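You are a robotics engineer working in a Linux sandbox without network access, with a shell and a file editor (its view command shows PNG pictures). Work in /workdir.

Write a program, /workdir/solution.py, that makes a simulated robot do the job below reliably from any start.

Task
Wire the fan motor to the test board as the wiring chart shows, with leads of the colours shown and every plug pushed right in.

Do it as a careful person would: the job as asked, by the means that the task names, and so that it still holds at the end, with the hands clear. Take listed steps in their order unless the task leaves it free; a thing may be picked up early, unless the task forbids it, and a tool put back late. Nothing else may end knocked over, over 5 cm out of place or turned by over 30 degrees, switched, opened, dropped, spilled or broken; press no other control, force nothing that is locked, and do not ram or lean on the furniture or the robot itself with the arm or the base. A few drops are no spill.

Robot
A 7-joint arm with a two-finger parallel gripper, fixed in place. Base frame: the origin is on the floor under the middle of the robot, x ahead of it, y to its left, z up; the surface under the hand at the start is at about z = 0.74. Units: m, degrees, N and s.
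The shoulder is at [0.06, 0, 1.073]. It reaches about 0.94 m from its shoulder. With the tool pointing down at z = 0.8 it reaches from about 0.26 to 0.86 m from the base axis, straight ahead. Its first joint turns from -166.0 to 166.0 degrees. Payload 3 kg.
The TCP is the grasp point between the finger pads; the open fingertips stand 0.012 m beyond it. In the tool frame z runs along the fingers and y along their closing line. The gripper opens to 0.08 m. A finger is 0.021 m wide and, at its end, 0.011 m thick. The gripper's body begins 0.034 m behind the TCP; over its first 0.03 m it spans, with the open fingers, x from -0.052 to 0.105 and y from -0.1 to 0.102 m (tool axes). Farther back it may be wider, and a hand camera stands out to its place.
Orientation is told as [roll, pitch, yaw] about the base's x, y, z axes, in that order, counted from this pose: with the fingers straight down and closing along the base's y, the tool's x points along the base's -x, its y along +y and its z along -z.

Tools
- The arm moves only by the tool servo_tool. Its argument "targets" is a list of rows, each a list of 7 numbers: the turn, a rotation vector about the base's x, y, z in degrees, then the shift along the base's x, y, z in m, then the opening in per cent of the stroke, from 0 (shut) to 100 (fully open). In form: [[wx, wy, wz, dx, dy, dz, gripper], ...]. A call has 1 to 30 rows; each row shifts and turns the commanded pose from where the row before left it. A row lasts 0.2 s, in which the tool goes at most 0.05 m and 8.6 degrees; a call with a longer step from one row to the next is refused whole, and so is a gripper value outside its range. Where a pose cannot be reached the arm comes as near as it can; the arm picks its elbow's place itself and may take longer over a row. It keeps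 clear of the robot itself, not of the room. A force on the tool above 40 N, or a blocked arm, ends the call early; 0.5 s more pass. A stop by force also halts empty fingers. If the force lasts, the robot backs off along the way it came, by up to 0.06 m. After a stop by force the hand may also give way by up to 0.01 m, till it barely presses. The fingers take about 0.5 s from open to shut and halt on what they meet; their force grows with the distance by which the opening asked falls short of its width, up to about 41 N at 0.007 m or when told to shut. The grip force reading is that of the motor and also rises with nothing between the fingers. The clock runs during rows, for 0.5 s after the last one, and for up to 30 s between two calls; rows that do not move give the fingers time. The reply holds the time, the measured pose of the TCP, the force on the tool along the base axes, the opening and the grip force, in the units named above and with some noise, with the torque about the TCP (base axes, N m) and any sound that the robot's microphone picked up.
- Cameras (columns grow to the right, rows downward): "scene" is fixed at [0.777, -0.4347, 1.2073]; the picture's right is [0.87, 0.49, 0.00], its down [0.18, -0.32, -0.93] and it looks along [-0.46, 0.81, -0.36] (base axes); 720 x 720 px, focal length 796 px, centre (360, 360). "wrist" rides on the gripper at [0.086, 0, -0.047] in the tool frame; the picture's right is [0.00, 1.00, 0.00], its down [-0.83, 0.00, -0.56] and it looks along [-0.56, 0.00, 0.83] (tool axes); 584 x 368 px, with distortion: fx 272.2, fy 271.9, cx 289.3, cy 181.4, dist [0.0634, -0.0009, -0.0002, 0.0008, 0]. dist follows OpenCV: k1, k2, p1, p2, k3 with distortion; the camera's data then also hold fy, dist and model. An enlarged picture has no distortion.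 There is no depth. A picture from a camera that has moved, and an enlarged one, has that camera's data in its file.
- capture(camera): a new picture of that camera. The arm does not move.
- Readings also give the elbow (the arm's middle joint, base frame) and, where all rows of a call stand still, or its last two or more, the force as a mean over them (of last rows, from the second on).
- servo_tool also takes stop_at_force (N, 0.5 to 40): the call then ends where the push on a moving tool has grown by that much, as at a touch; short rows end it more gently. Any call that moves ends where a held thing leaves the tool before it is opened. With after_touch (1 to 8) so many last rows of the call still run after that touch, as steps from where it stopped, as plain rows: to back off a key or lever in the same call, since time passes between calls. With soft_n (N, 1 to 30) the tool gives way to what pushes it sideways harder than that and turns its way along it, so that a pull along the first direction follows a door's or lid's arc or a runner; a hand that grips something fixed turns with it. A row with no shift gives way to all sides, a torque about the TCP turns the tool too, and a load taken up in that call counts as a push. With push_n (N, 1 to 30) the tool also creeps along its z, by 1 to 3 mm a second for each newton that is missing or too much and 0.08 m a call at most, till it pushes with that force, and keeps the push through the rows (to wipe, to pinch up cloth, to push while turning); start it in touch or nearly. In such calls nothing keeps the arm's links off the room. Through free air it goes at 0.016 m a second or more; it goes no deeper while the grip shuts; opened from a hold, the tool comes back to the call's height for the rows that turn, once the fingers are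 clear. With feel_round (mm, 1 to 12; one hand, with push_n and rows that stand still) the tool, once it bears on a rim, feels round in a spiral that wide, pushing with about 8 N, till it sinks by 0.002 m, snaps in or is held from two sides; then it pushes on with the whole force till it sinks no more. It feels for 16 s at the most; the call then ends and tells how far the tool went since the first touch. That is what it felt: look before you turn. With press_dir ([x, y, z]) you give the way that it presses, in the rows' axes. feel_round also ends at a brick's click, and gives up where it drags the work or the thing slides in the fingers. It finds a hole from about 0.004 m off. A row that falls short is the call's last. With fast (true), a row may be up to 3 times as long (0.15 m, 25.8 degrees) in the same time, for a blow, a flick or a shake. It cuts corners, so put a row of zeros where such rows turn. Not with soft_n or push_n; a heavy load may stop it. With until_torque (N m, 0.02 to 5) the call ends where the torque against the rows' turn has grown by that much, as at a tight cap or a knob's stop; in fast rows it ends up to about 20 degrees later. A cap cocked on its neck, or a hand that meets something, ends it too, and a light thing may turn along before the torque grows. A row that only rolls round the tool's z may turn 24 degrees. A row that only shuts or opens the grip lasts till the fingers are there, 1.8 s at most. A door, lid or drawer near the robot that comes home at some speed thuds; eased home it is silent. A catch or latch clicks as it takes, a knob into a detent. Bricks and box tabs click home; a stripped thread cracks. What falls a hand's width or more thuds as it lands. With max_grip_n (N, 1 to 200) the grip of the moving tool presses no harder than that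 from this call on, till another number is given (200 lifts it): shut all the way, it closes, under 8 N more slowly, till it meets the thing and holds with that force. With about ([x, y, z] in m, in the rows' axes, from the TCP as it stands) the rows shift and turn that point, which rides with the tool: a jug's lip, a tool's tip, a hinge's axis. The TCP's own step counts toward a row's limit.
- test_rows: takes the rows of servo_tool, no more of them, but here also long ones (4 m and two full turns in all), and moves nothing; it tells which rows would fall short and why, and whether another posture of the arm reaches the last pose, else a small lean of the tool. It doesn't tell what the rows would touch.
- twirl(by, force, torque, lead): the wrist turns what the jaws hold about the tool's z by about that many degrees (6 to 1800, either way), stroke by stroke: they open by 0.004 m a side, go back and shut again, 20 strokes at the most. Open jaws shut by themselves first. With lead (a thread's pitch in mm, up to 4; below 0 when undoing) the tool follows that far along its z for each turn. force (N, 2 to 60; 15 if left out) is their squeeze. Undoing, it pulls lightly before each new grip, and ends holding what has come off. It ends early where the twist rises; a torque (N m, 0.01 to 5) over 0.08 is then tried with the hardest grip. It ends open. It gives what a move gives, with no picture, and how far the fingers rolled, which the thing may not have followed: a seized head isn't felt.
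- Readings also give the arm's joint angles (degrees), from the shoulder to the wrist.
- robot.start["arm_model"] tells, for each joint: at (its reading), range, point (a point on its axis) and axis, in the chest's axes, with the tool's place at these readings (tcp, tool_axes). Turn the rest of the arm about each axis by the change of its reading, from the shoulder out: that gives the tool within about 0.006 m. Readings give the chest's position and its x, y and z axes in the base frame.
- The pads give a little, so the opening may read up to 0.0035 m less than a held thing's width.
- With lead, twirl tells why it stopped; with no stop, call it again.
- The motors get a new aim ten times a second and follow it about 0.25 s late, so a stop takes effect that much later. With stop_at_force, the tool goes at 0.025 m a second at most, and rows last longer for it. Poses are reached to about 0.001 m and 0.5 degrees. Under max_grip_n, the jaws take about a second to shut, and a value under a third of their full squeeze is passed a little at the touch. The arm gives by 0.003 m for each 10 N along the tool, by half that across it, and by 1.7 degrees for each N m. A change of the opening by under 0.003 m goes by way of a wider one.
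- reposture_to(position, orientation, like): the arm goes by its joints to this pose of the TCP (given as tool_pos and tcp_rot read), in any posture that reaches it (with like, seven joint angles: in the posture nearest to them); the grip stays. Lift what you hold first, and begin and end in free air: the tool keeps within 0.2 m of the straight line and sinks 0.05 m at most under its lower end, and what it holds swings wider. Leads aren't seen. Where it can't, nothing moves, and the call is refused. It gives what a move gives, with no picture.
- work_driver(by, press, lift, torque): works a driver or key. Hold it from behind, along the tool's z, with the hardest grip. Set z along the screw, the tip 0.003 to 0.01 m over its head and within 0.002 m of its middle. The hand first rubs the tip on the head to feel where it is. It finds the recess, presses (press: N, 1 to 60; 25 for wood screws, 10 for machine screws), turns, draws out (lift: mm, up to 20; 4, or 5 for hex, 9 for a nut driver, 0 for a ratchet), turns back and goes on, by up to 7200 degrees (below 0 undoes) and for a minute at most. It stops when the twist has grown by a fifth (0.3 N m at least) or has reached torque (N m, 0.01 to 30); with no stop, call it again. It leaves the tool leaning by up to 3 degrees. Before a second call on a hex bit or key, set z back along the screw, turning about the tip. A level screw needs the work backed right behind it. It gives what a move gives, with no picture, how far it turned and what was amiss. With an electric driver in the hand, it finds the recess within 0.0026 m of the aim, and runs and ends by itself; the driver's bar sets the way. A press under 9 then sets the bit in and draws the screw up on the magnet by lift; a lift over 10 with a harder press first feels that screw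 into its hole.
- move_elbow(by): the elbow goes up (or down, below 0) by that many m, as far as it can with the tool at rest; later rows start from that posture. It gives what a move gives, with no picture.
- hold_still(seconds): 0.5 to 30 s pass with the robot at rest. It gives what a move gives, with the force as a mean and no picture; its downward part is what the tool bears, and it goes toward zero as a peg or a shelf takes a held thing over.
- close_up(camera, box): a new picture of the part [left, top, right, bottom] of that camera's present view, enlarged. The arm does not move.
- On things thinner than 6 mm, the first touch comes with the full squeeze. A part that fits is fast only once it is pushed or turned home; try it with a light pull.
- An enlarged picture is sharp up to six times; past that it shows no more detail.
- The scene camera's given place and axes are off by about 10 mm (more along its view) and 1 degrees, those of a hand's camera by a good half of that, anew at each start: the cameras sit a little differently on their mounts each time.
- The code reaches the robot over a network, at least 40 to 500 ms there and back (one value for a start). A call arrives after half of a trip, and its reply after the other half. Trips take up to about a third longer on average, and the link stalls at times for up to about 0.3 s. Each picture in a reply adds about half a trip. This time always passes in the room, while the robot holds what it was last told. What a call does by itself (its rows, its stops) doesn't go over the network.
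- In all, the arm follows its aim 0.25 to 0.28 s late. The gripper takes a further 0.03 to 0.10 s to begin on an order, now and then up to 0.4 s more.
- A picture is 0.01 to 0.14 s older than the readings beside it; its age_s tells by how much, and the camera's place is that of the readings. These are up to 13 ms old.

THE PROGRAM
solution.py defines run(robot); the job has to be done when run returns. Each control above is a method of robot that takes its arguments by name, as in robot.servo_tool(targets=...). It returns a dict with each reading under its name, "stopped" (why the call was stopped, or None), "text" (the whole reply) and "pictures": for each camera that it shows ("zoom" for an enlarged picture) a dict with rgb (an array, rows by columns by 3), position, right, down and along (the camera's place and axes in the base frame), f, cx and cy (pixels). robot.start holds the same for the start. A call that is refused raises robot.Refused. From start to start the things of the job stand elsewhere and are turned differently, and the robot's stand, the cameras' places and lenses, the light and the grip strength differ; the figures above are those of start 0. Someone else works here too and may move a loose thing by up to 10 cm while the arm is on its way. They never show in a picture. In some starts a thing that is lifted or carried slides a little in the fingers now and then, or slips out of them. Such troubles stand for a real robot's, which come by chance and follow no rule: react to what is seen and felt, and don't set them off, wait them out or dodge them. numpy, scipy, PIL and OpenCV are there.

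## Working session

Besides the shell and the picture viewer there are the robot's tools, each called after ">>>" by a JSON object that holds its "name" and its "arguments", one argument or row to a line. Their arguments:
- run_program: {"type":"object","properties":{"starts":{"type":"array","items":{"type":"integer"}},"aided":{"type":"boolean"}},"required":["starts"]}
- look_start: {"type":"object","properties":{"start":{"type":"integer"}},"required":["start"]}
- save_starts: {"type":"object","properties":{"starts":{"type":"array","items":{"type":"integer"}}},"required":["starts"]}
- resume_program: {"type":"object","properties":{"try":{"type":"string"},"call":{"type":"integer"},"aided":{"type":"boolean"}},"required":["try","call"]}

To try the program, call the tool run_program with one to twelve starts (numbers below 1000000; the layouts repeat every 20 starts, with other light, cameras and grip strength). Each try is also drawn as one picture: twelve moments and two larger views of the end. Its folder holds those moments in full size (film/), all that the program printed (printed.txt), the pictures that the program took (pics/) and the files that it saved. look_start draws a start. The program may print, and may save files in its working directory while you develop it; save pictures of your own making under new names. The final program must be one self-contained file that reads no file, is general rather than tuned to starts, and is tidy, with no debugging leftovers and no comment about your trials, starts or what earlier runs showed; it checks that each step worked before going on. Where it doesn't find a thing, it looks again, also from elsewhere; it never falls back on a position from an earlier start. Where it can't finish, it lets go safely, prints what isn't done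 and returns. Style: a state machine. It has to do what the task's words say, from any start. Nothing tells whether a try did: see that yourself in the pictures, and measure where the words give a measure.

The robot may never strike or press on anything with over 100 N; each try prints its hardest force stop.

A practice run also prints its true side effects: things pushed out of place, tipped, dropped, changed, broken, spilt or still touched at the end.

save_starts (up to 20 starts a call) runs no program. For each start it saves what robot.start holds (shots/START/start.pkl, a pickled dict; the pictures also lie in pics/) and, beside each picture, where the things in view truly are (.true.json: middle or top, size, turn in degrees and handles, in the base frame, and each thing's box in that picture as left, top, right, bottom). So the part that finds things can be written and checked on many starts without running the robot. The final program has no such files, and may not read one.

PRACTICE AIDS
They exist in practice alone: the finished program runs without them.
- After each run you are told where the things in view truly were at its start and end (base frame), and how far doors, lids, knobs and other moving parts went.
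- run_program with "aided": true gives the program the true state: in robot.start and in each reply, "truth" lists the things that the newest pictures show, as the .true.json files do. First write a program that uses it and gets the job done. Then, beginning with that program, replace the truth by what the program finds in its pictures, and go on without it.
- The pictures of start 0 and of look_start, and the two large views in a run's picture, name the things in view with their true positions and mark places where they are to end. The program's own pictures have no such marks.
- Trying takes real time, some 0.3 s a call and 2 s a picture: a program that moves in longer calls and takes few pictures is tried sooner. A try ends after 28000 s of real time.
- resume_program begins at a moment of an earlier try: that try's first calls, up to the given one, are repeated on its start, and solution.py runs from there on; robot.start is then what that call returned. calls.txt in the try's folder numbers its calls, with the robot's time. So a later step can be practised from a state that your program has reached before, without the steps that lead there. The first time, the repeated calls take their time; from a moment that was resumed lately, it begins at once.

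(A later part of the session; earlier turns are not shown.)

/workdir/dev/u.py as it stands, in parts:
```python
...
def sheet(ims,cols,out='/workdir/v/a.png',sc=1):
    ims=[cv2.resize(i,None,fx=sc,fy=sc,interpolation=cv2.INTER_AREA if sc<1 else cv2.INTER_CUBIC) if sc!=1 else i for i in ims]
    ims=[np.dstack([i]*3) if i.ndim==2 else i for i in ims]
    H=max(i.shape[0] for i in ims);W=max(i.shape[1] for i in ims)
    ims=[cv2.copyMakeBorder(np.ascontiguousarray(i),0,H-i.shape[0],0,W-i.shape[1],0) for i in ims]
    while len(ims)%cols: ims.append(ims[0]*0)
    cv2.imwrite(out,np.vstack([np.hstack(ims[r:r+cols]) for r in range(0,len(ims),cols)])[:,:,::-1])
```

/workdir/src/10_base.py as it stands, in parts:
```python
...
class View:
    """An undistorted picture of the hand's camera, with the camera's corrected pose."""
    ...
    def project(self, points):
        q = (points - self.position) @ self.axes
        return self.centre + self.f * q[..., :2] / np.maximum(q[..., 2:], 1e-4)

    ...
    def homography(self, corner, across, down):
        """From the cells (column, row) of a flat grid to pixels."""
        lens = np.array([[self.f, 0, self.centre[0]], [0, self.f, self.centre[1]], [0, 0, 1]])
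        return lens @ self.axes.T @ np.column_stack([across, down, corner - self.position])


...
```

```bash
cd /workdir && cat src/20_board.py dev/run_collect.py dev/u.py dev/m.py dev/ex.py
```

```text
# ---------------------------------------------------------------- the sockets

def find_discs(view):
    """Pixel centres and widths of the dark oval spots in a picture."""
    grey = cv2.GaussianBlur(view.rgb.astype(np.float32).mean(2), (0, 0), 0.6)
    size = int(view.f * 0.13) | 1
    paper = cv2.morphologyEx(grey, cv2.MORPH_CLOSE, np.ones((size, size), np.uint8))
    dark = ndimage.binary_fill_holes(grey < 0.62 * paper)
    labels, _ = ndimage.label(dark)
    discs = []
    for index, (rows, cols) in enumerate(ndimage.find_objects(labels), 1):
        if min(rows.start, cols.start) < 3 or rows.stop > grey.shape[0] - 3 or cols.stop > grey.shape[1] - 3:
            continue
        window = np.s_[rows.start - 3:rows.stop + 3, cols.start - 3:cols.stop + 3]
        spot = (labels[window] == index).astype(np.uint8)
        outline = max(cv2.findContours(spot, cv2.RETR_EXTERNAL, cv2.CHAIN_APPROX_NONE)[0], key=len)
        if not 12 <= len(outline) <= 3 * size:
            continue
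        centre, widths, angle = cv2.fitEllipse(outline)
        if min(widths) < max(3.0, 0.35 * max(widths)):
            continue
        turn = cv2.getRotationMatrix2D((0, 0), angle, 1)[:, :2]
        radii = np.linalg.norm((outline[:, 0] - centre) @ turn.T / widths * 2, axis=1)
        if np.abs(radii - 1).max() * min(widths) / 2 > 0.8 + 0.02 * min(widths):
            continue
        kernel = np.ones((3, 3), np.uint8)
        grown = cv2.dilate(spot, kernel)
        light = np.median(grey[window][cv2.dilate(grown, kernel) > grown])
        deep = np.percentile(grey[window][spot > 0], 30)
        weight = np.clip((light - grey[window]) / max(light - deep, 1.0), 0, 1) * grown
        weight[cv2.erode(spot, kernel) > 0] = 1
        row, col = ndimage.center_of_mass(weight)
        discs.append((col + cols.start - 3, row + rows.start - 3, max(widths) + 1))
    return np.array(discs).reshape(-1, 3)


def socket_candidates(view):
    """Where the spots of a socket's size would be if they stood at a socket's height."""
    discs = find_discs(view)
    points = view.on_level(discs[:, :2], SOCKET_HEIGHT)
    widths = discs[:, 2] * view.depth(points) / view.f
    return points[(widths > 0.7 * DISC_WIDTH) & (widths < 1.45 * DISC_WIDTH)]


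def socket_rows(points, eye_place):
    """Unbroken rows of points at the sockets' pitch, longest first: (middle, facing, count)."""
    runs = []
        if abs(np.linalg.norm(b - a) / SOCKET_PITCH - 1) > 0.15:
            continue
        run = [a, b]
        while True:
            off = np.linalg.norm(points - run[-1] - (run[-1] - a) / (len(run) - 1), axis=1)
            if off.min() > 0.003:
                break
            run.append(points[off.argmin()])
        if len(run) >= 3:
            runs.append(np.array(run))
    rows, taken = [], np.full((1, 3), np.inf)
    for run in sorted(runs, key=len, reverse=True):
        if np.linalg.norm(run[:, None] - taken, axis=2).min() > 0.008:
            taken = np.vstack([taken, run])
            facing = np.cross(UP, np.polyfit(np.arange(len(run)), run, 1)[0])
            facing *= np.sign(facing @ (run[0] - eye_place))
            rows.append((run.mean(0), np.degrees(np.arctan2(facing[1], facing[0])), len(run)))
    return rows


def socket_places(boxes):
    """Sockets 1 to 14, from x, y, z and yaw of the middle of each box's row."""
    places = []
    for (x, y, z, yaw), count in zip(boxes, BOX_SOCKETS):
        offsets = (np.arange(count) - (count - 1) / 2) * SOCKET_PITCH
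        places.append(np.array([x, y, z]) + offsets[:, None] * heading(yaw - 90))
    return np.vstack(places)


def calibrate(views, boxes):
    """Fit the camera's mount and the two boxes to the sockets seen from many poses."""
    discs = [find_discs(view) for view in views]
    state = np.r_[np.zeros(6), np.ravel(boxes)]

    def predicted(values):
        places = socket_places(values[6:].reshape(2, 4))
        for view in views:
            view.set_mount(values[:6])
        return places, [view.project(places) for view in views]

    def misfit(values):
        pixels = predicted(values)[1]
        errors = [(pixels[v][s] - seen) * 280 / views[v].f for v, s, seen in matches]
        return np.r_[np.ravel(errors), values[:3] / 0.05, values[3:6] / 0.05]

    for reach in (0.016, 0.012, 0.005, 0.002):
        places, pixels = predicted(state)
        matches = []
        for v in range(len(views)):
            for s, place in enumerate(places):
                scale = views[v].depth(place) / views[v].f
                off = np.linalg.norm(discs[v][:, :2] - pixels[v][s], axis=1) * scale
                off[np.abs(discs[v][:, 2] * scale / DISC_WIDTH - 1.1) > 0.35] = np.inf
                if len(off) and scale > 0 and off.min() < reach:
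                    matches.append((v, s, discs[v][off.argmin(), :2]))
        if len(matches) < 12:
            raise Trouble("too few sockets were seen")
        scales = np.r_[np.full(6, 1e-3), [1e-3, 1e-3, 1e-3, 0.1] * 2]
        fit = least_squares(misfit, state, loss="cauchy", f_scale=40 * reach + 0.3, x_scale=scales)
        state = fit.x
    error = np.median(np.abs(fit.fun[:-6]))
    unsure = 0.2 * np.sqrt(np.diag(np.linalg.pinv(fit.jac.T @ fit.jac))[:3].max())
    if error > 0.3 or unsure > 0.0005 or len({s for _, s, _ in matches}) < sum(BOX_SOCKETS):
        raise Trouble("the sockets' pictures do not agree")
    return state[:6], state[6:].reshape(2, 4), (float(error), float(unsure), len(matches))


def look_wide(eye):
    return [eye.look(box) for box in ((0, 90, 320, 290), (264, 90, 584, 290))]


def rows_in(views):
    return socket_rows(np.vstack([socket_candidates(view) for view in views]), views[-1].position)


def look_for_row(arm, eye):
    """Turn about the base, high over the bench, till a row of sockets shows."""
    position = arm.pose[0]
    first = now = np.degrees(np.arctan2(position[1], position[0]))
    for offset in (0, -35, 35, -70, 70, -110, 110):
        azimuth = np.clip(first + offset, -140, 140)
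        arc = np.linspace(now, azimuth, int(abs(azimuth - now) / 15) + 2)[1:]
        arm.move(*[(0.38 * heading(a) + 0.30 * UP, attitude(a, -12)) for a in arc], rest=1)
        now = azimuth
        rows = rows_in(look_wide(eye))
        if rows and rows[0][2] >= 4:
            return rows[0]
    raise Trouble("the test board was not found")


def find_boxes(arm, eye):
    """Stand before the sockets and tell the board's row of ten from the motor's row of four."""
    middle, yaw, _ = look_for_row(arm, eye)
    left = heading(yaw + 90)
    middle = middle - np.clip(middle @ left, -0.15, 0.15) * left
    views = []
    for aside in (0.0, -0.1, 0.1, -0.2, 0.2):
        place = middle - 0.23 * heading(yaw) + aside * left + 0.25 * UP
        arm.move(pose_for_camera(place, attitude(yaw, -5)), rest=2)
        views += look_wide(eye)
        rows = [row for row in rows_in(views) if abs(wrap(row[1] - yaw)) < 20]
        for board, motor in itertools.permutations(rows, 2):
            if (board[2], motor[2]) == BOX_SOCKETS and abs((board[0] - motor[0]) @ heading(yaw)) < 0.1:
                return views, np.array([[*board[0], board[1]], [*motor[0], motor[1]]])
    raise Trouble("not all the sockets were found")


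def measure_board(arm, eye):
    """Find the sockets, calibrate the camera on them, and set the arm's frame at socket 1."""
    views, boxes = find_boxes(arm, eye)
    middle, yaw = socket_places(boxes).mean(0), boxes[0, 3]
    for left, turn, pitch, roll, back, over in ((0.10, -35, 0, 0, 0.16, 0.17), (0.12, 0, 0, 22, 0.14, 0.17),
                                                (0.00, 0, 14, 0, 0.10, 0.20), (-0.10, 0, 0, -22, 0.14, 0.17),
                                                (-0.08, 35, 0, 0, 0.16, 0.17), (-0.12, -30, 0, 0, 0.16, 0.16),
                                                (0.00, 0, -14, 0, 0.19, 0.13)):
        target = middle + left * heading(yaw + 90)
        place = target - back * heading(yaw + turn) + over * UP
        arm.move(pose_for_camera(place, attitude(yaw + turn, pitch, roll)), rest=3)
        views.append(eye.look())
    eye.mount, boxes, error = calibrate(views, boxes)
    places = socket_places(boxes) + arm.frame.origin
    frame = Frame(places[0] - SOCKET_HEIGHT * UP, boxes[0, 3])
    arm.use_frame(frame)
    yaws = np.repeat(wrap(boxes[:, 3] - boxes[0, 3]), BOX_SOCKETS)
    print("board", frame.origin.tolist(), boxes[0, 3], eye.mount.tolist(), error)
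    return {n + 1: (frame.pose(place, np.eye(3))[0], yaws[n]) for n, place in enumerate(places)}


def run(robot):
    import pickle,time
    t0=time.time()
    np.set_printoptions(precision=4,suppress=True,linewidth=200)
    arm=Arm(robot);eye=Eye(arm)
    sockets=measure_board(arm,eye)
    print(sockets[10],sockets[11],sockets[14])
    views=[]
    for x,y,h,p in ((-.21,-.56,.33,18),(-.13,-.36,.33,26),(-.21,-.17,.33,18),(-.13,.03,.33,26)):
        tp=pose_for_camera([x,y,h],attitude(0,p));ok=arm.move(tp,rest=1);print(ok,(arm.pose[0]-tp[0])*1000,arm.reply['joint angles'])
        views.append(eye.look())
    tp=pose_for_camera([-.24,-.20,.36],attitude(0,-50));ok=arm.move(tp,rest=1);print(ok,(arm.pose[0]-tp[0])*1000,arm.reply['joint angles'])
    views.append(eye.look())
    pickle.dump(dict(origin=arm.frame.origin,axes=arm.frame.axes,mount=eye.mount,sockets=sockets,views=[v.__dict__ for v in views]),open('data.pkl','wb'))
    print('real',time.time()-t0,arm.reply['time'])
import sys,json,glob,pickle,os,cv2,numpy as np
np.set_printoptions(precision=4,suppress=True,linewidth=200)
def load_src(*skip):
    g={'__name__':'sol'}
    for f in sorted(glob.glob('/workdir/src/*.py')):
        exec(compile(open(f).read(),f,'exec'),g)
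    return g
globals().update({k:v for k,v in load_src().items() if not k.startswith('__')})
def pic(f):
    d=json.load(open(f[:-4]+'.json'));d={k:(np.array(v) if isinstance(v,list) else v) for k,v in d.items()}
    d['rgb']=cv2.imread(f)[:,:,::-1].copy();return d
def board_of(run):
    for l in open(run+'/printed.txt'):
        if l.startswith('board ['):
            import re;o,y,m=re.match(r"board (\[.*?\]) (\S+) (\[.*?\])",l).groups();o,y,m=eval(o),eval(y),eval(m);return Frame(o,y),np.array(m)
def view(f,fr=None,m=None):
    if fr is None:
        b=board_of(os.path.dirname(os.path.dirname(f)));fr,m=b if b else (Frame(),np.zeros(6))
    return View(pic(f),fr,m)
def sheet(ims,cols,out='/workdir/v/a.png',sc=1):
    ims=[cv2.resize(i,None,fx=sc,fy=sc,interpolation=cv2.INTER_AREA if sc<1 else cv2.INTER_CUBIC) if sc!=1 else i for i in ims]
    ims=[np.dstack([i]*3) if i.ndim==2 else i for i in ims]
    H=max(i.shape[0] for i in ims);W=max(i.shape[1] for i in ims)
    ims=[cv2.copyMakeBorder(np.ascontiguousarray(i),0,H-i.shape[0],0,W-i.shape[1],0) for i in ims]
    while len(ims)%cols: ims.append(ims[0]*0)
    cv2.imwrite(out,np.vstack([np.hstack(ims[r:r+cols]) for r in range(0,len(ims),cols)])[:,:,::-1])
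import sys,cv2,numpy as np
# usage: m.py out cols scale files...
out,cols,sc=sys.argv[1],int(sys.argv[2]),float(sys.argv[3])
ims=[]
for f in sys.argv[4:]:
    im=cv2.imread(f); im=cv2.resize(im,None,fx=sc,fy=sc,interpolation=cv2.INTER_AREA if sc<1 else cv2.INTER_CUBIC)
    cv2.putText(im,f.split('/')[-1][:-4],(3,14),0,.5,(255,0,255),1); ims.append(im)
H=max(i.shape[0] for i in ims);W=max(i.shape[1] for i in ims)
ims=[cv2.copyMakeBorder(i,0,H-i.shape[0],0,W-i.shape[1],0) for i in ims]
while len(ims)%cols: ims.append(ims[0]*0)
cv2.imwrite(out,np.vstack([np.hstack(ims[r:r+cols]) for r in range(0,len(ims),cols)]))
import numpy as np, pickle, time, os
from scipy.spatial.transform import Rotation as Rot
np.set_printoptions(precision=4,suppress=True,linewidth=200)
R0=np.diag([-1.,1,-1])
def rot(r): return Rot.from_euler('xyz',r['tcp_rot'],degrees=True).as_matrix()@R0
def ori(yaw,pitch=0,roll=0): return Rot.from_euler('xyz',[roll,pitch,yaw],degrees=True).as_matrix()@R0
class X:
    def __init__(s,robot):
        s.robot=robot;s.r=robot.start;s.log=[];s.g=100
    def rows(s,rows,tag='',**kw):
        r=s.r=s.robot.servo_tool(targets=[[float(a) for a in x] for x in rows],**kw)
        print(tag,'t',r['time'],r['tool_pos'],r['tcp_rot'],'F',r.get('mean force',r['force']),'op',r['opening'],r['grasp_force'],r['stopped'],[ (k,v) for k,v in r.items() if k not in('stopped','text','time','tool_pos','tcp_rot','force','mean force','torque','opening','grasp_force','joint angles','elbow','chest position','chest axes','pictures','truth',"joints allow a turn about the tool's z of")])
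        return r
    def go(s,p,R=None,g=None,step=.04,hold=2,**kw):
        r=s.r;R=rot(r) if R is None else R;s.g=g=s.g if g is None else g
        d=np.array(p)-r['tool_pos'];w=Rot.from_matrix(R@rot(r).T).as_rotvec(degrees=True)
        n=int(max(np.linalg.norm(d)/step,np.linalg.norm(w)/8))+1
        return s.rows([[*(w/n),*(d/n),g]]*n+[[0]*6+[g]]*hold,'go %s'%np.round(p,4),**kw)
    def cap(s,c,box=None):
        r=s.robot.capture(camera=c) if box is None else s.robot.close_up(camera=c,box=[int(b) for b in box])
        r=dict(r);r['last']={k:v for k,v in s.r.items() if k!='pictures'}
        s.log.append(r);pickle.dump(s.log,open('log.pkl','wb'));return r
    def zoom(s,P,half=60):
        c=pickle.load(open('/workdir/shots/%d/start.pkl'%s.start,'rb'))['pictures']['scene'];q=np.array(P)-c['position']
        u=c['cx']+c['f']*(q@c['right'])/(q@c['along']);v=c['cy']+c['f']*(q@c['down'])/(q@c['along'])
        u=np.clip(u,half,720-half);v=np.clip(v,half,720-half)
        return s.cap('scene',[u-half,v-half,u+half,v+half])
```

```bash
cd /workdir && cat >> dev/u.py <<'EOF'
def data(run):
    d=pickle.load(open(run+'/data.pkl','rb'));vs=[]
    for x in d['views']:
        v=View.__new__(View);v.__dict__.update(x);vs.append(v)
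    d['views']=vs;return d
EOF
cd dev && python3 -c "
from u import *
d=data('../runs/007_start0');sheet([v.rgb for v in d['views']],2,sc=1.4)
"
```

```text
(no output)
```

View /workdir/v/a.png

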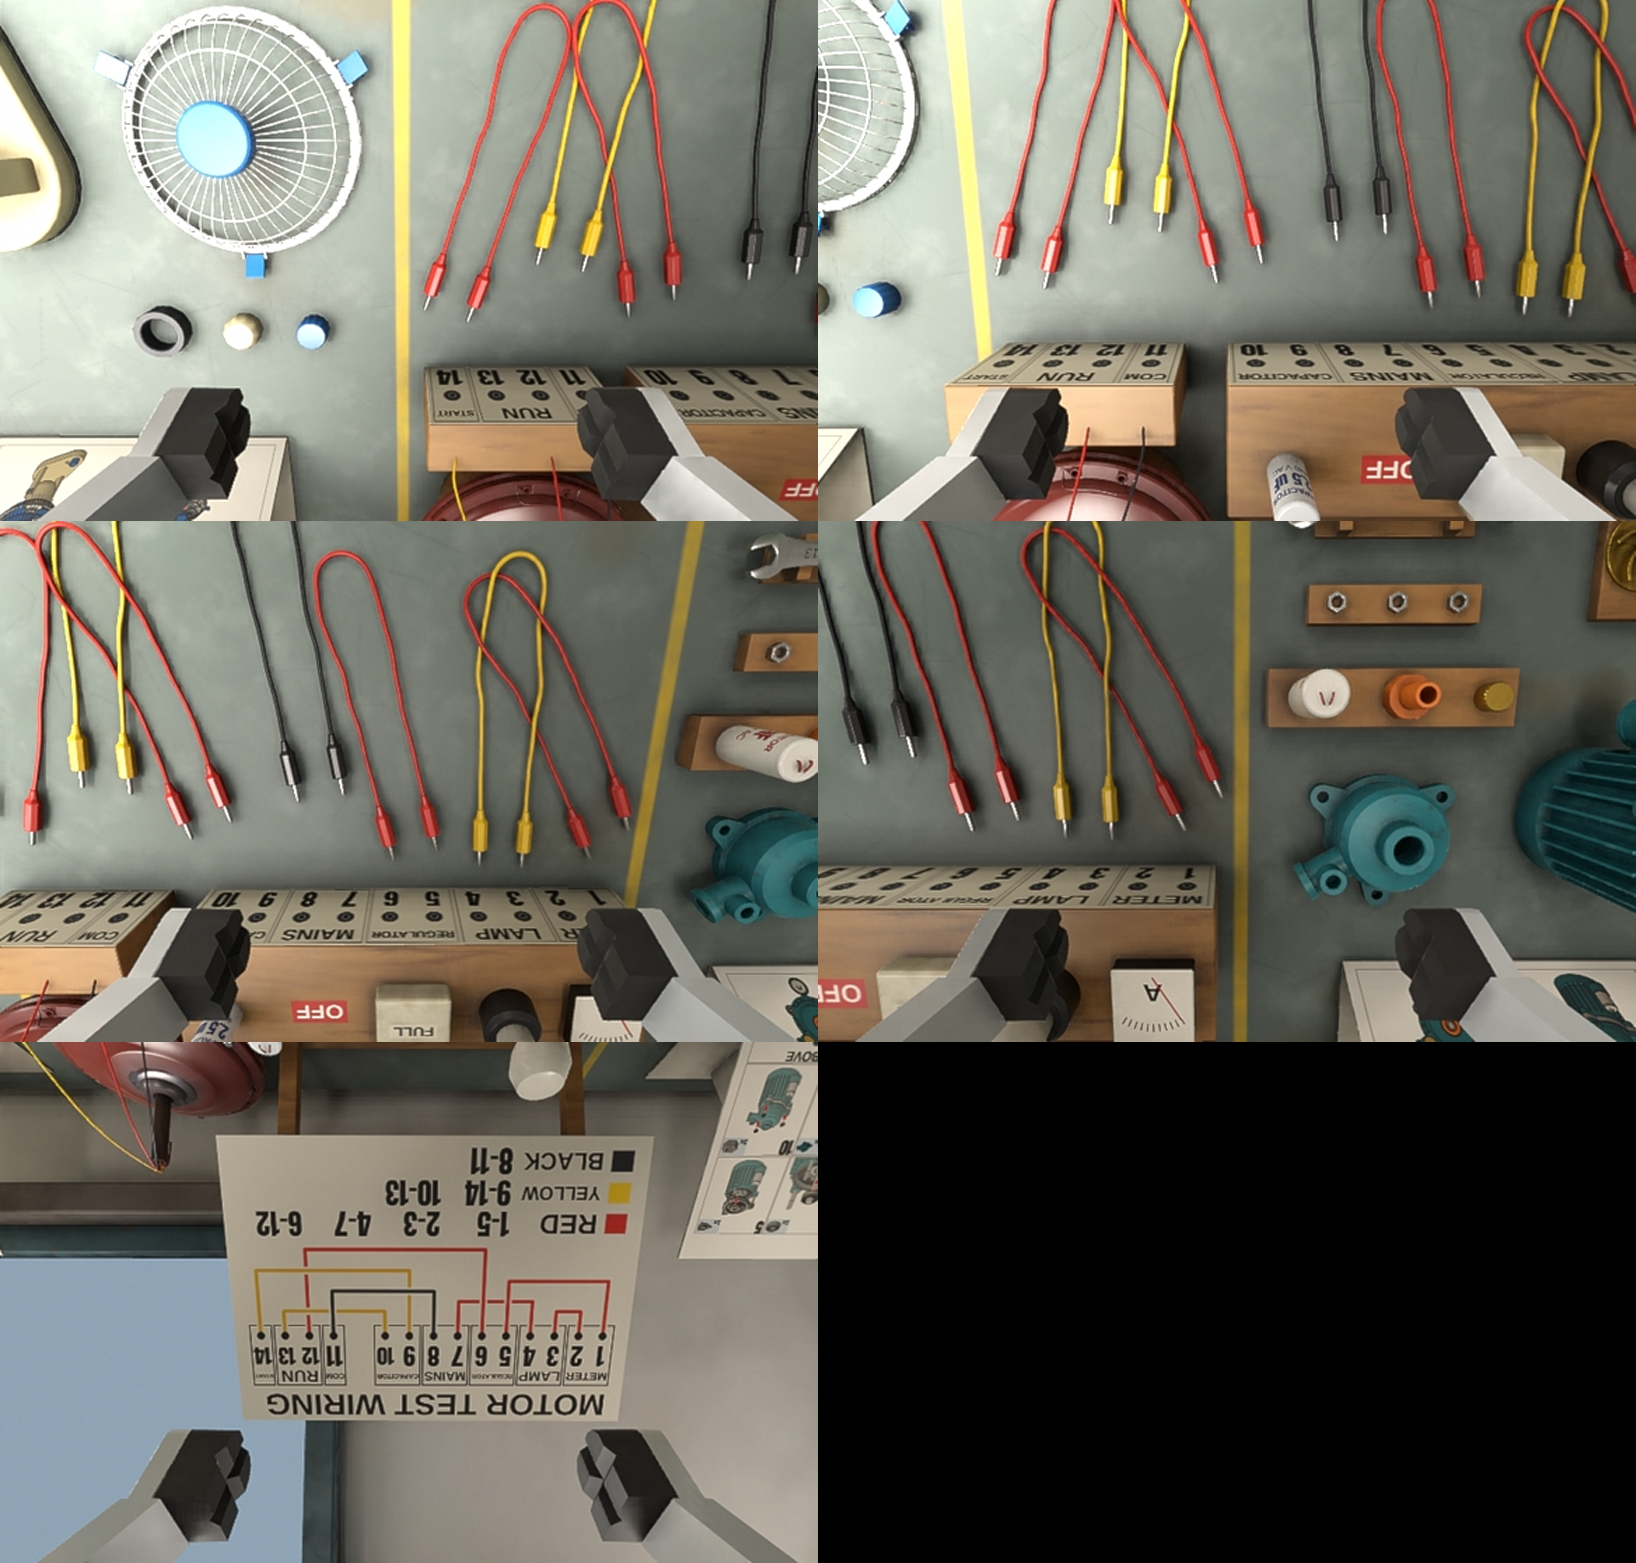

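```bash
cd /workdir/dev && cat > o1.py <<'EOF'
from u import *
def ortho(v,z,x0=0.03,x1=-0.36,y0=0.22,y1=-0.76,s=0.00125):
    H=v.homography(np.array([x0,y0,z]),np.array([0,-s,0]),np.array([-s,0,0]))
    n=(int((y0-y1)/s),int((x0-x1)/s))
    im=cv2.warpPerspective(v.rgb,H,n,flags=cv2.INTER_LINEAR|cv2.WARP_INVERSE_MAP)
    ok=np.ones(v.rgb.shape[:2],np.uint8);ok[275:]=0
    m=cv2.warpPerspective(ok,H,n,flags=cv2.INTER_NEAREST|cv2.WARP_INVERSE_MAP)
    Y=y0-s*np.arange(n[0])[None];X=x0-s*np.arange(n[1])[:,None]
    w=m/(1e-3+(Y-v.position[1])**2+0*X)**4
    return im,w
ims=[]
for r in ['007_start%d'%i for i in (0,1,2,3,5,6,7,8,9,11)]+['006_start4','006_start10']:
    d=data('../runs/'+r);o=[ortho(v,0.004) for v in d['views'][:4]]
    im=(sum(i*w[...,None] for i,w in o)/(1e-9+sum(w for i,w in o))[...,None]).astype(np.uint8)
    cv2.putText(im,r,(3,14),0,.5,(255,0,255),1);ims.append(im)
sheet(ims,2)
EOF
python3 o1.py; python3 -c "
import json;d=json.load(open('/workdir/shots/0/pics/000_scene.true.json'));print(str(d)[:2500])"
```

```text
{'time_s': 0.0, 'things': [{'name': 'red test lead', 'centre': [0.235, 0.388, 0.743], 'corners': [[0.241, 0.49, 0.746], [0.202, 0.306, 0.742], [0.231, 0.296, 0.743], [0.285, 0.487, 0.746]], 'top_z': 0.746, 'box': [257, 384, 377, 437]}, {'name': 'red plug', 'centre': [0.251, 0.514, 0.746], 'size': [0.012, 0.012, 0.053], 'yaw': -23.0, 'tilt': 90, 'foot_top_z': [0.74, 0.752], 'box': [350, 375, 380, 387]}, {'name': 'red plug', 'centre': [0.294, 0.512, 0.746], 'size': [0.012, 0.012, 0.053], 'yaw': -20.0, 'tilt': 90, 'foot_top_z': [0.74, 0.752], 'box': [375, 381, 404, 394]}, {'name': 'yellow test lead', 'centre': [0.254, 0.372, 0.743], 'corners': [[0.315, 0.461, 0.746], [0.178, 0.316, 0.743], [0.198, 0.298, 0.745], [0.341, 0.432, 0.746]], 'top_z':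 0.746, 'box': [245, 400, 393, 431]}, {'name': 'yellow plug', 'centre': [0.333, 0.48, 0.746], 'size': [0.012, 0.012, 0.053], 'yaw': -45.0, 'tilt': 90, 'foot_top_z': [0.74, 0.752], 'box': [386, 394, 422, 405]}, {'name': 'yellow plug', 'centre': [0.36, 0.451, 0.746], 'size': [0.012, 0.012, 0.053], 'yaw': -44.0, 'tilt': 90, 'foot_top_z': [0.74, 0.752], 'box': [393, 405, 430, 417]}, {'name': 'red test lead', 'centre': [0.329, 0.287, 0.742], 'corners': [[0.367, 0.387, 0.746], [0.271, 0.216, 0.742], [0.296, 0.203, 0.742], [0.401, 0.366, 0.746]], 'top_z': 0.746, 'box': [258, 429, 412, 482]}, {'name': 'red plug', 'centre': [0.381, 0.41, 0.746], 'size': [0.012, 0.012, 0.053], 'yaw': -32.0, 'tilt': 90, 'foot_top_z': [0.74, 0.752], 'box': [394, 419, 430, 433]}, {'name': 'red plug', 'centre': [0.415, 0.389, 0.746], 'size': [0.012, 0.012, 0.053], 'yaw': -32.0, 'tilt': 90, 'foot_top_z': [0.74, 0.752], 'box': [410, 431, 447, 445]}, {'name': 'black test lead', 'centre': [0.336, 0.199, 0.742], 'corners': [[0.383, 0.294, 0.746], [0.267, 0.136, 0.742], [0.295, 0.118, 0.742], [0.415, 0.27, 0.746]], 'top_z': 0.746, 'box': [211, 461, 387, 516]}, {'name': 'black plug', 'centre': [0.399, 0.316, 0.746], 'size': [0.012, 0.012, 0.053], 'yaw': -37.0, 'tilt': 90, 'foot_top_z': [0.74, 0.752], 'box': [371, 451, 412, 465]}, {'name': 'black plug', 'centre': [0.431, 0.292, 0.746], 'size': [0.012, 0.012, 0.053], 'yaw': -37.0, 'tilt': 90, 'foot_top_z': [0.74, 0.752], 'box': [385, 465, 428, 481]}, {'name': 'red test lead', 'centre': [0.447, 0.137, 0.744], 'corners': [[0.475, 0.238, 0.746], [0.4, 0.062, 0.746], [0.428, 0.049, 0.746], [0.513, 0.223, 0.746]], 'top_z': 0.746, 'box': [271, 502, 448, 584]}, {'name': 'red plug', 'centre': [0.489, 0.261, 0.746], '
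```

View /workdir/v/a.png

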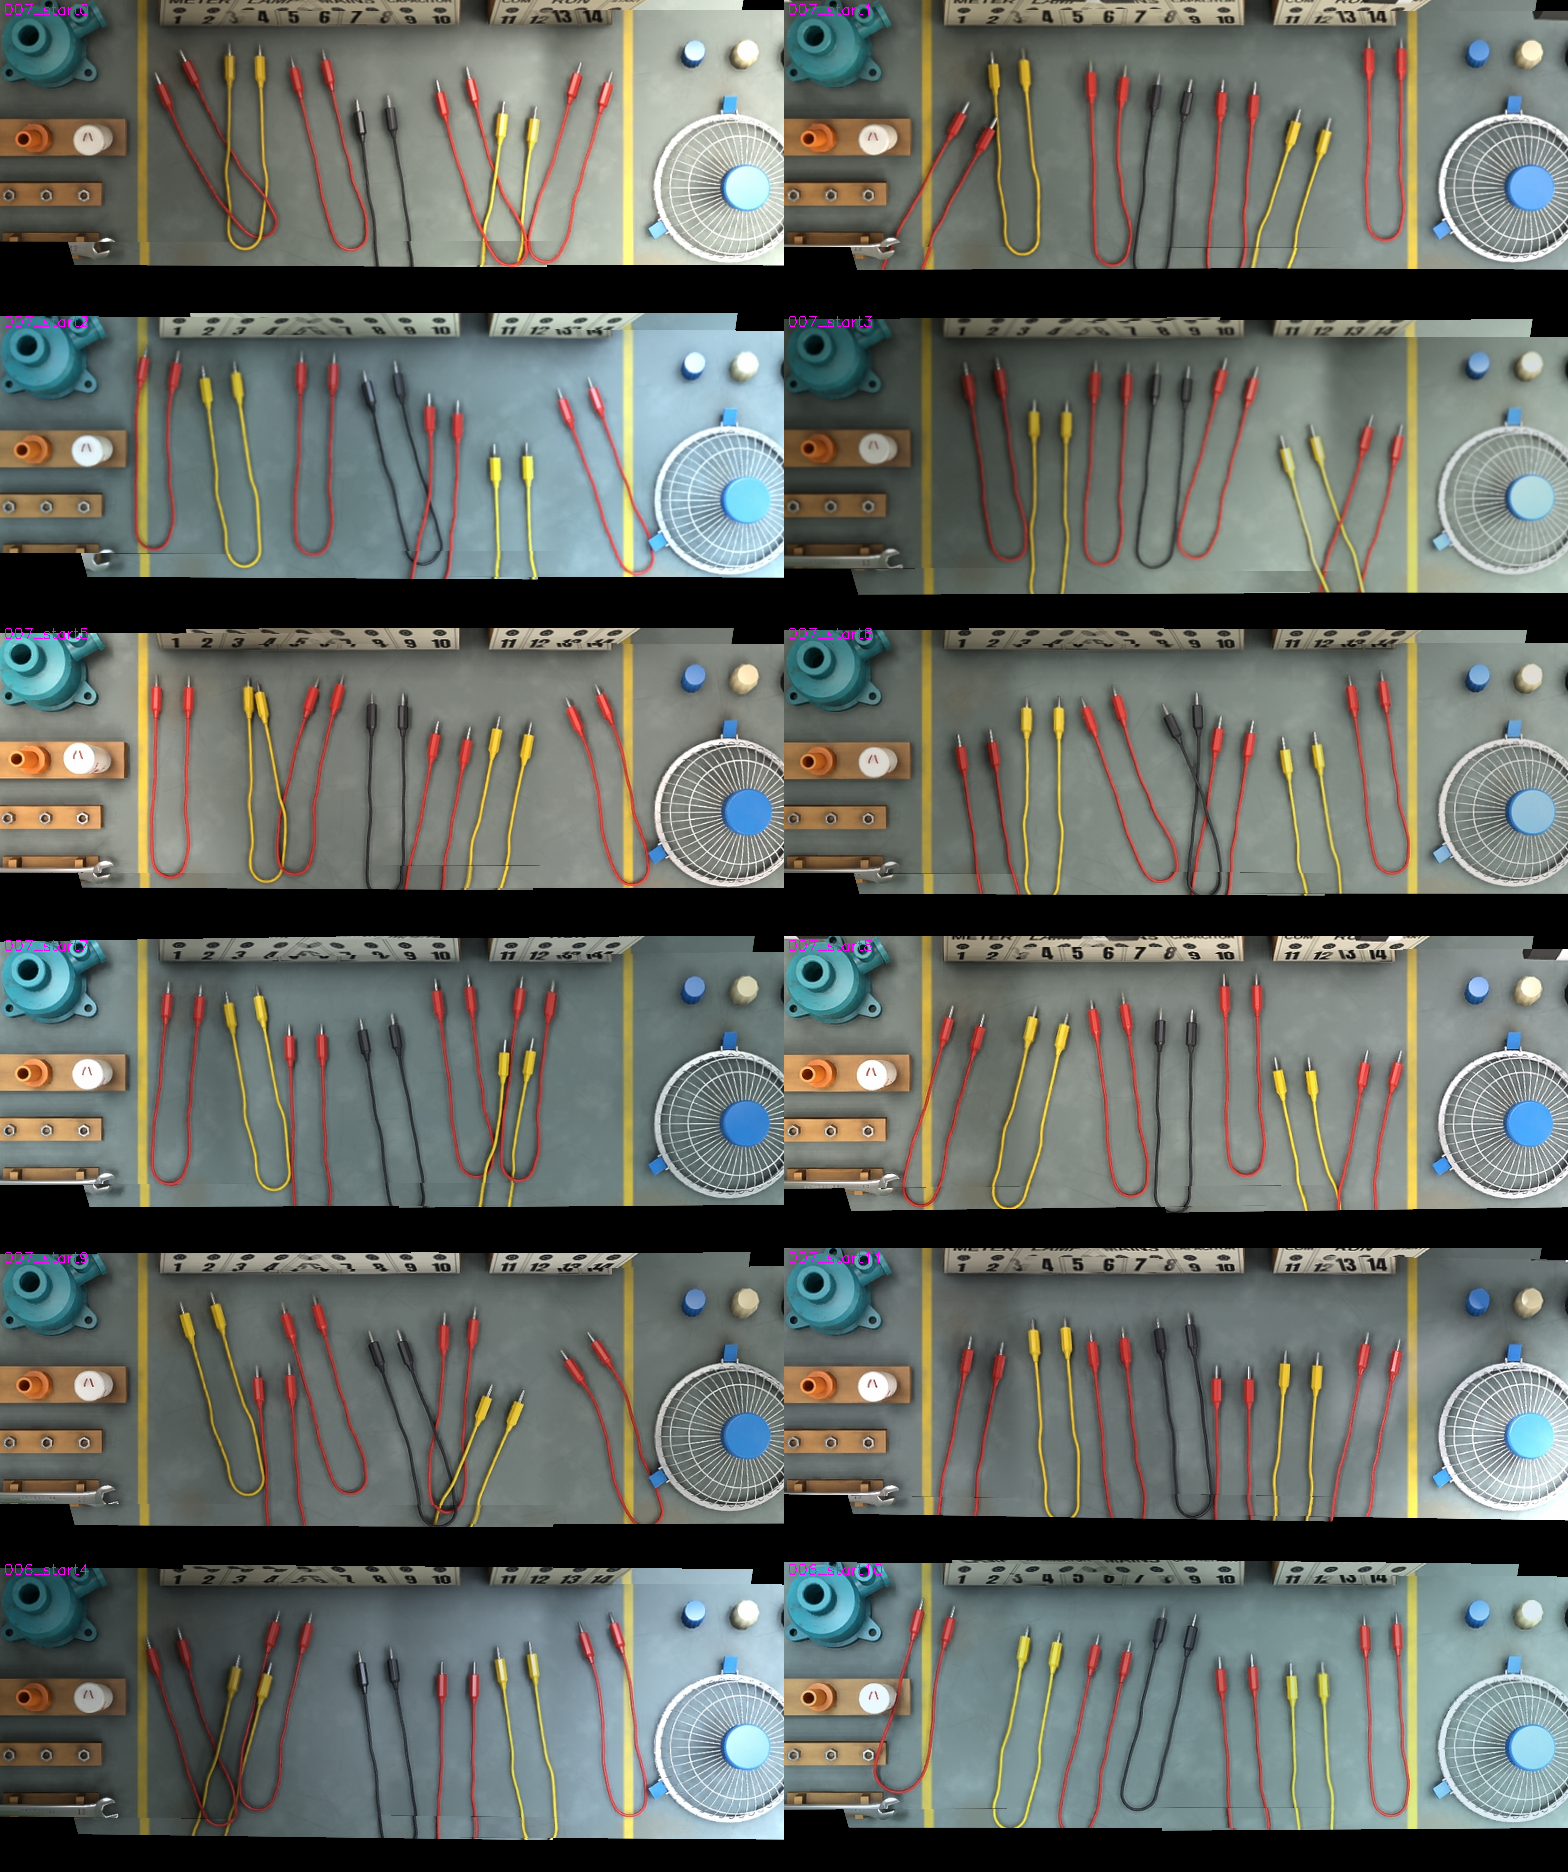

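```bash
cd /workdir/dev && cat > c1.py <<'EOF'
from u import *
def maps(v):
    rgb=cv2.GaussianBlur(v.rgb.astype(np.float32),(0,0),0.5)+4
    flat=rgb[::4,::4].reshape(-1,3)
    for _ in range(3):
        tint=np.median(flat/flat.mean(1,keepdims=True),0)
        off=np.abs(flat/flat.mean(1,keepdims=True)-tint).max(1);flat=flat[off<=np.percentile(off,70)]
    r,g,b=np.moveaxis(rgb/tint*[0.97,1.02,1.0],2,0)
    red=(r-g-np.maximum(g-b,0))/r
    yel=(g-b-0.7*np.abs(r-g))/g
    top=np.maximum(np.maximum(r,g),b)
    size=int(0.06*v.f/v.position[2]/2)|1
    small=cv2.medianBlur(np.clip(g[::2,::2],0,255).astype(np.uint8),size)
    bench=cv2.resize(small,g.shape[::-1]).astype(np.float32)
    dark=1-top/bench
    return red,yel,dark
if __name__=='__main__':
    ims=[]
    for r,k in (('007_start3',1),('007_start2',0),('006_start4',2),('007_start0',0)):
        v=data('../runs/'+r)['views'][k];m=maps(v)
        ims+=[v.rgb,(np.clip(np.dstack(m)/0.7,0,1)*255).astype(np.uint8)]
    sheet(ims,2,sc=1.3)
EOF
python3 c1.py
```

```text
(no output)
```

View /workdir/v/a.png

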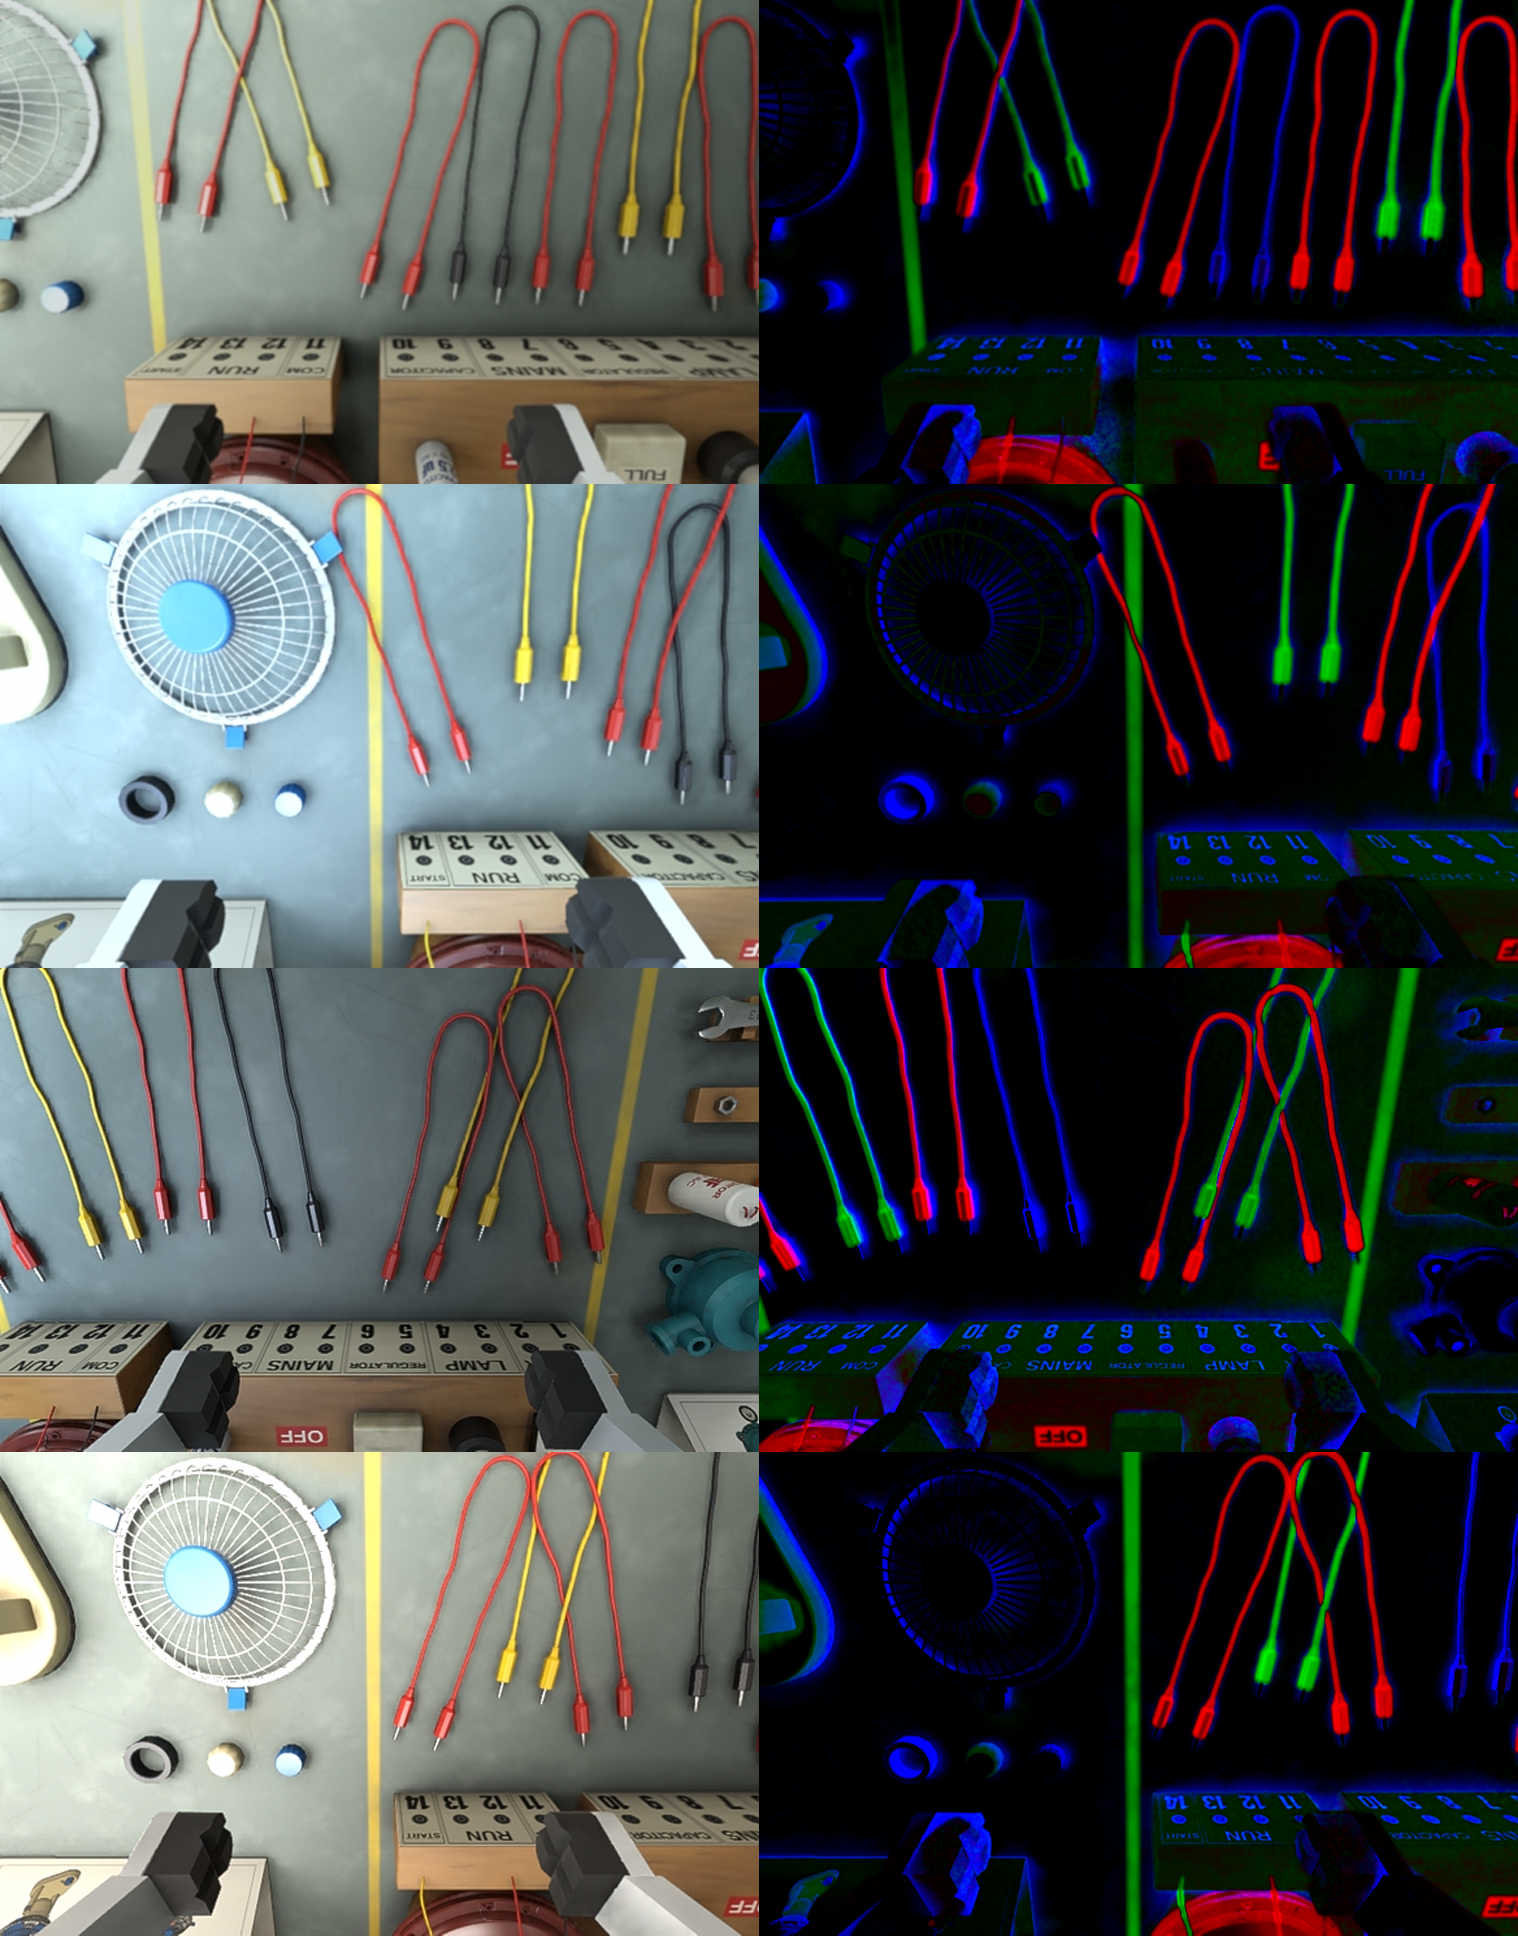

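```bash
cd /workdir/dev && cat > c2.py <<'EOF'
from u import *
ims=[]
for r in ['007_start%d'%i for i in (0,2,3,5,6,7,9,11)]+['006_start4','006_start10']:
    vs=data('../runs/'+r)['views']
    for v in vs[1:3]:
        c=v.project(np.array([-.10,-.265,.006])).astype(int);w=np.s_[c[1]-42:c[1]+42,c[0]-50:c[0]+50]
        rgb=cv2.GaussianBlur(v.rgb.astype(np.float32),(0,0),0.7)+4
        bench=np.dstack([cv2.medianBlur(np.ascontiguousarray(v.rgb[...,k]),51) for k in range(3)]).astype(np.float32)+4
        bench=cv2.GaussianBlur(bench,(0,0),3)
        q=np.log(rgb/bench)
        hue=(q[...,0]+q[...,2])/2-q[...,1];hb=q[...,2]-q[...,1]
        ims+=[v.rgb[w],(np.clip(0.3-q.max(2)[w]*0.9,0,1)*255).astype(np.uint8),(np.clip(0.3+hb[w]*4,0,1)*255).astype(np.uint8)]
sheet(ims,6,sc=2.3)
EOF
python3 c2.py
```

```text
(no output)
```

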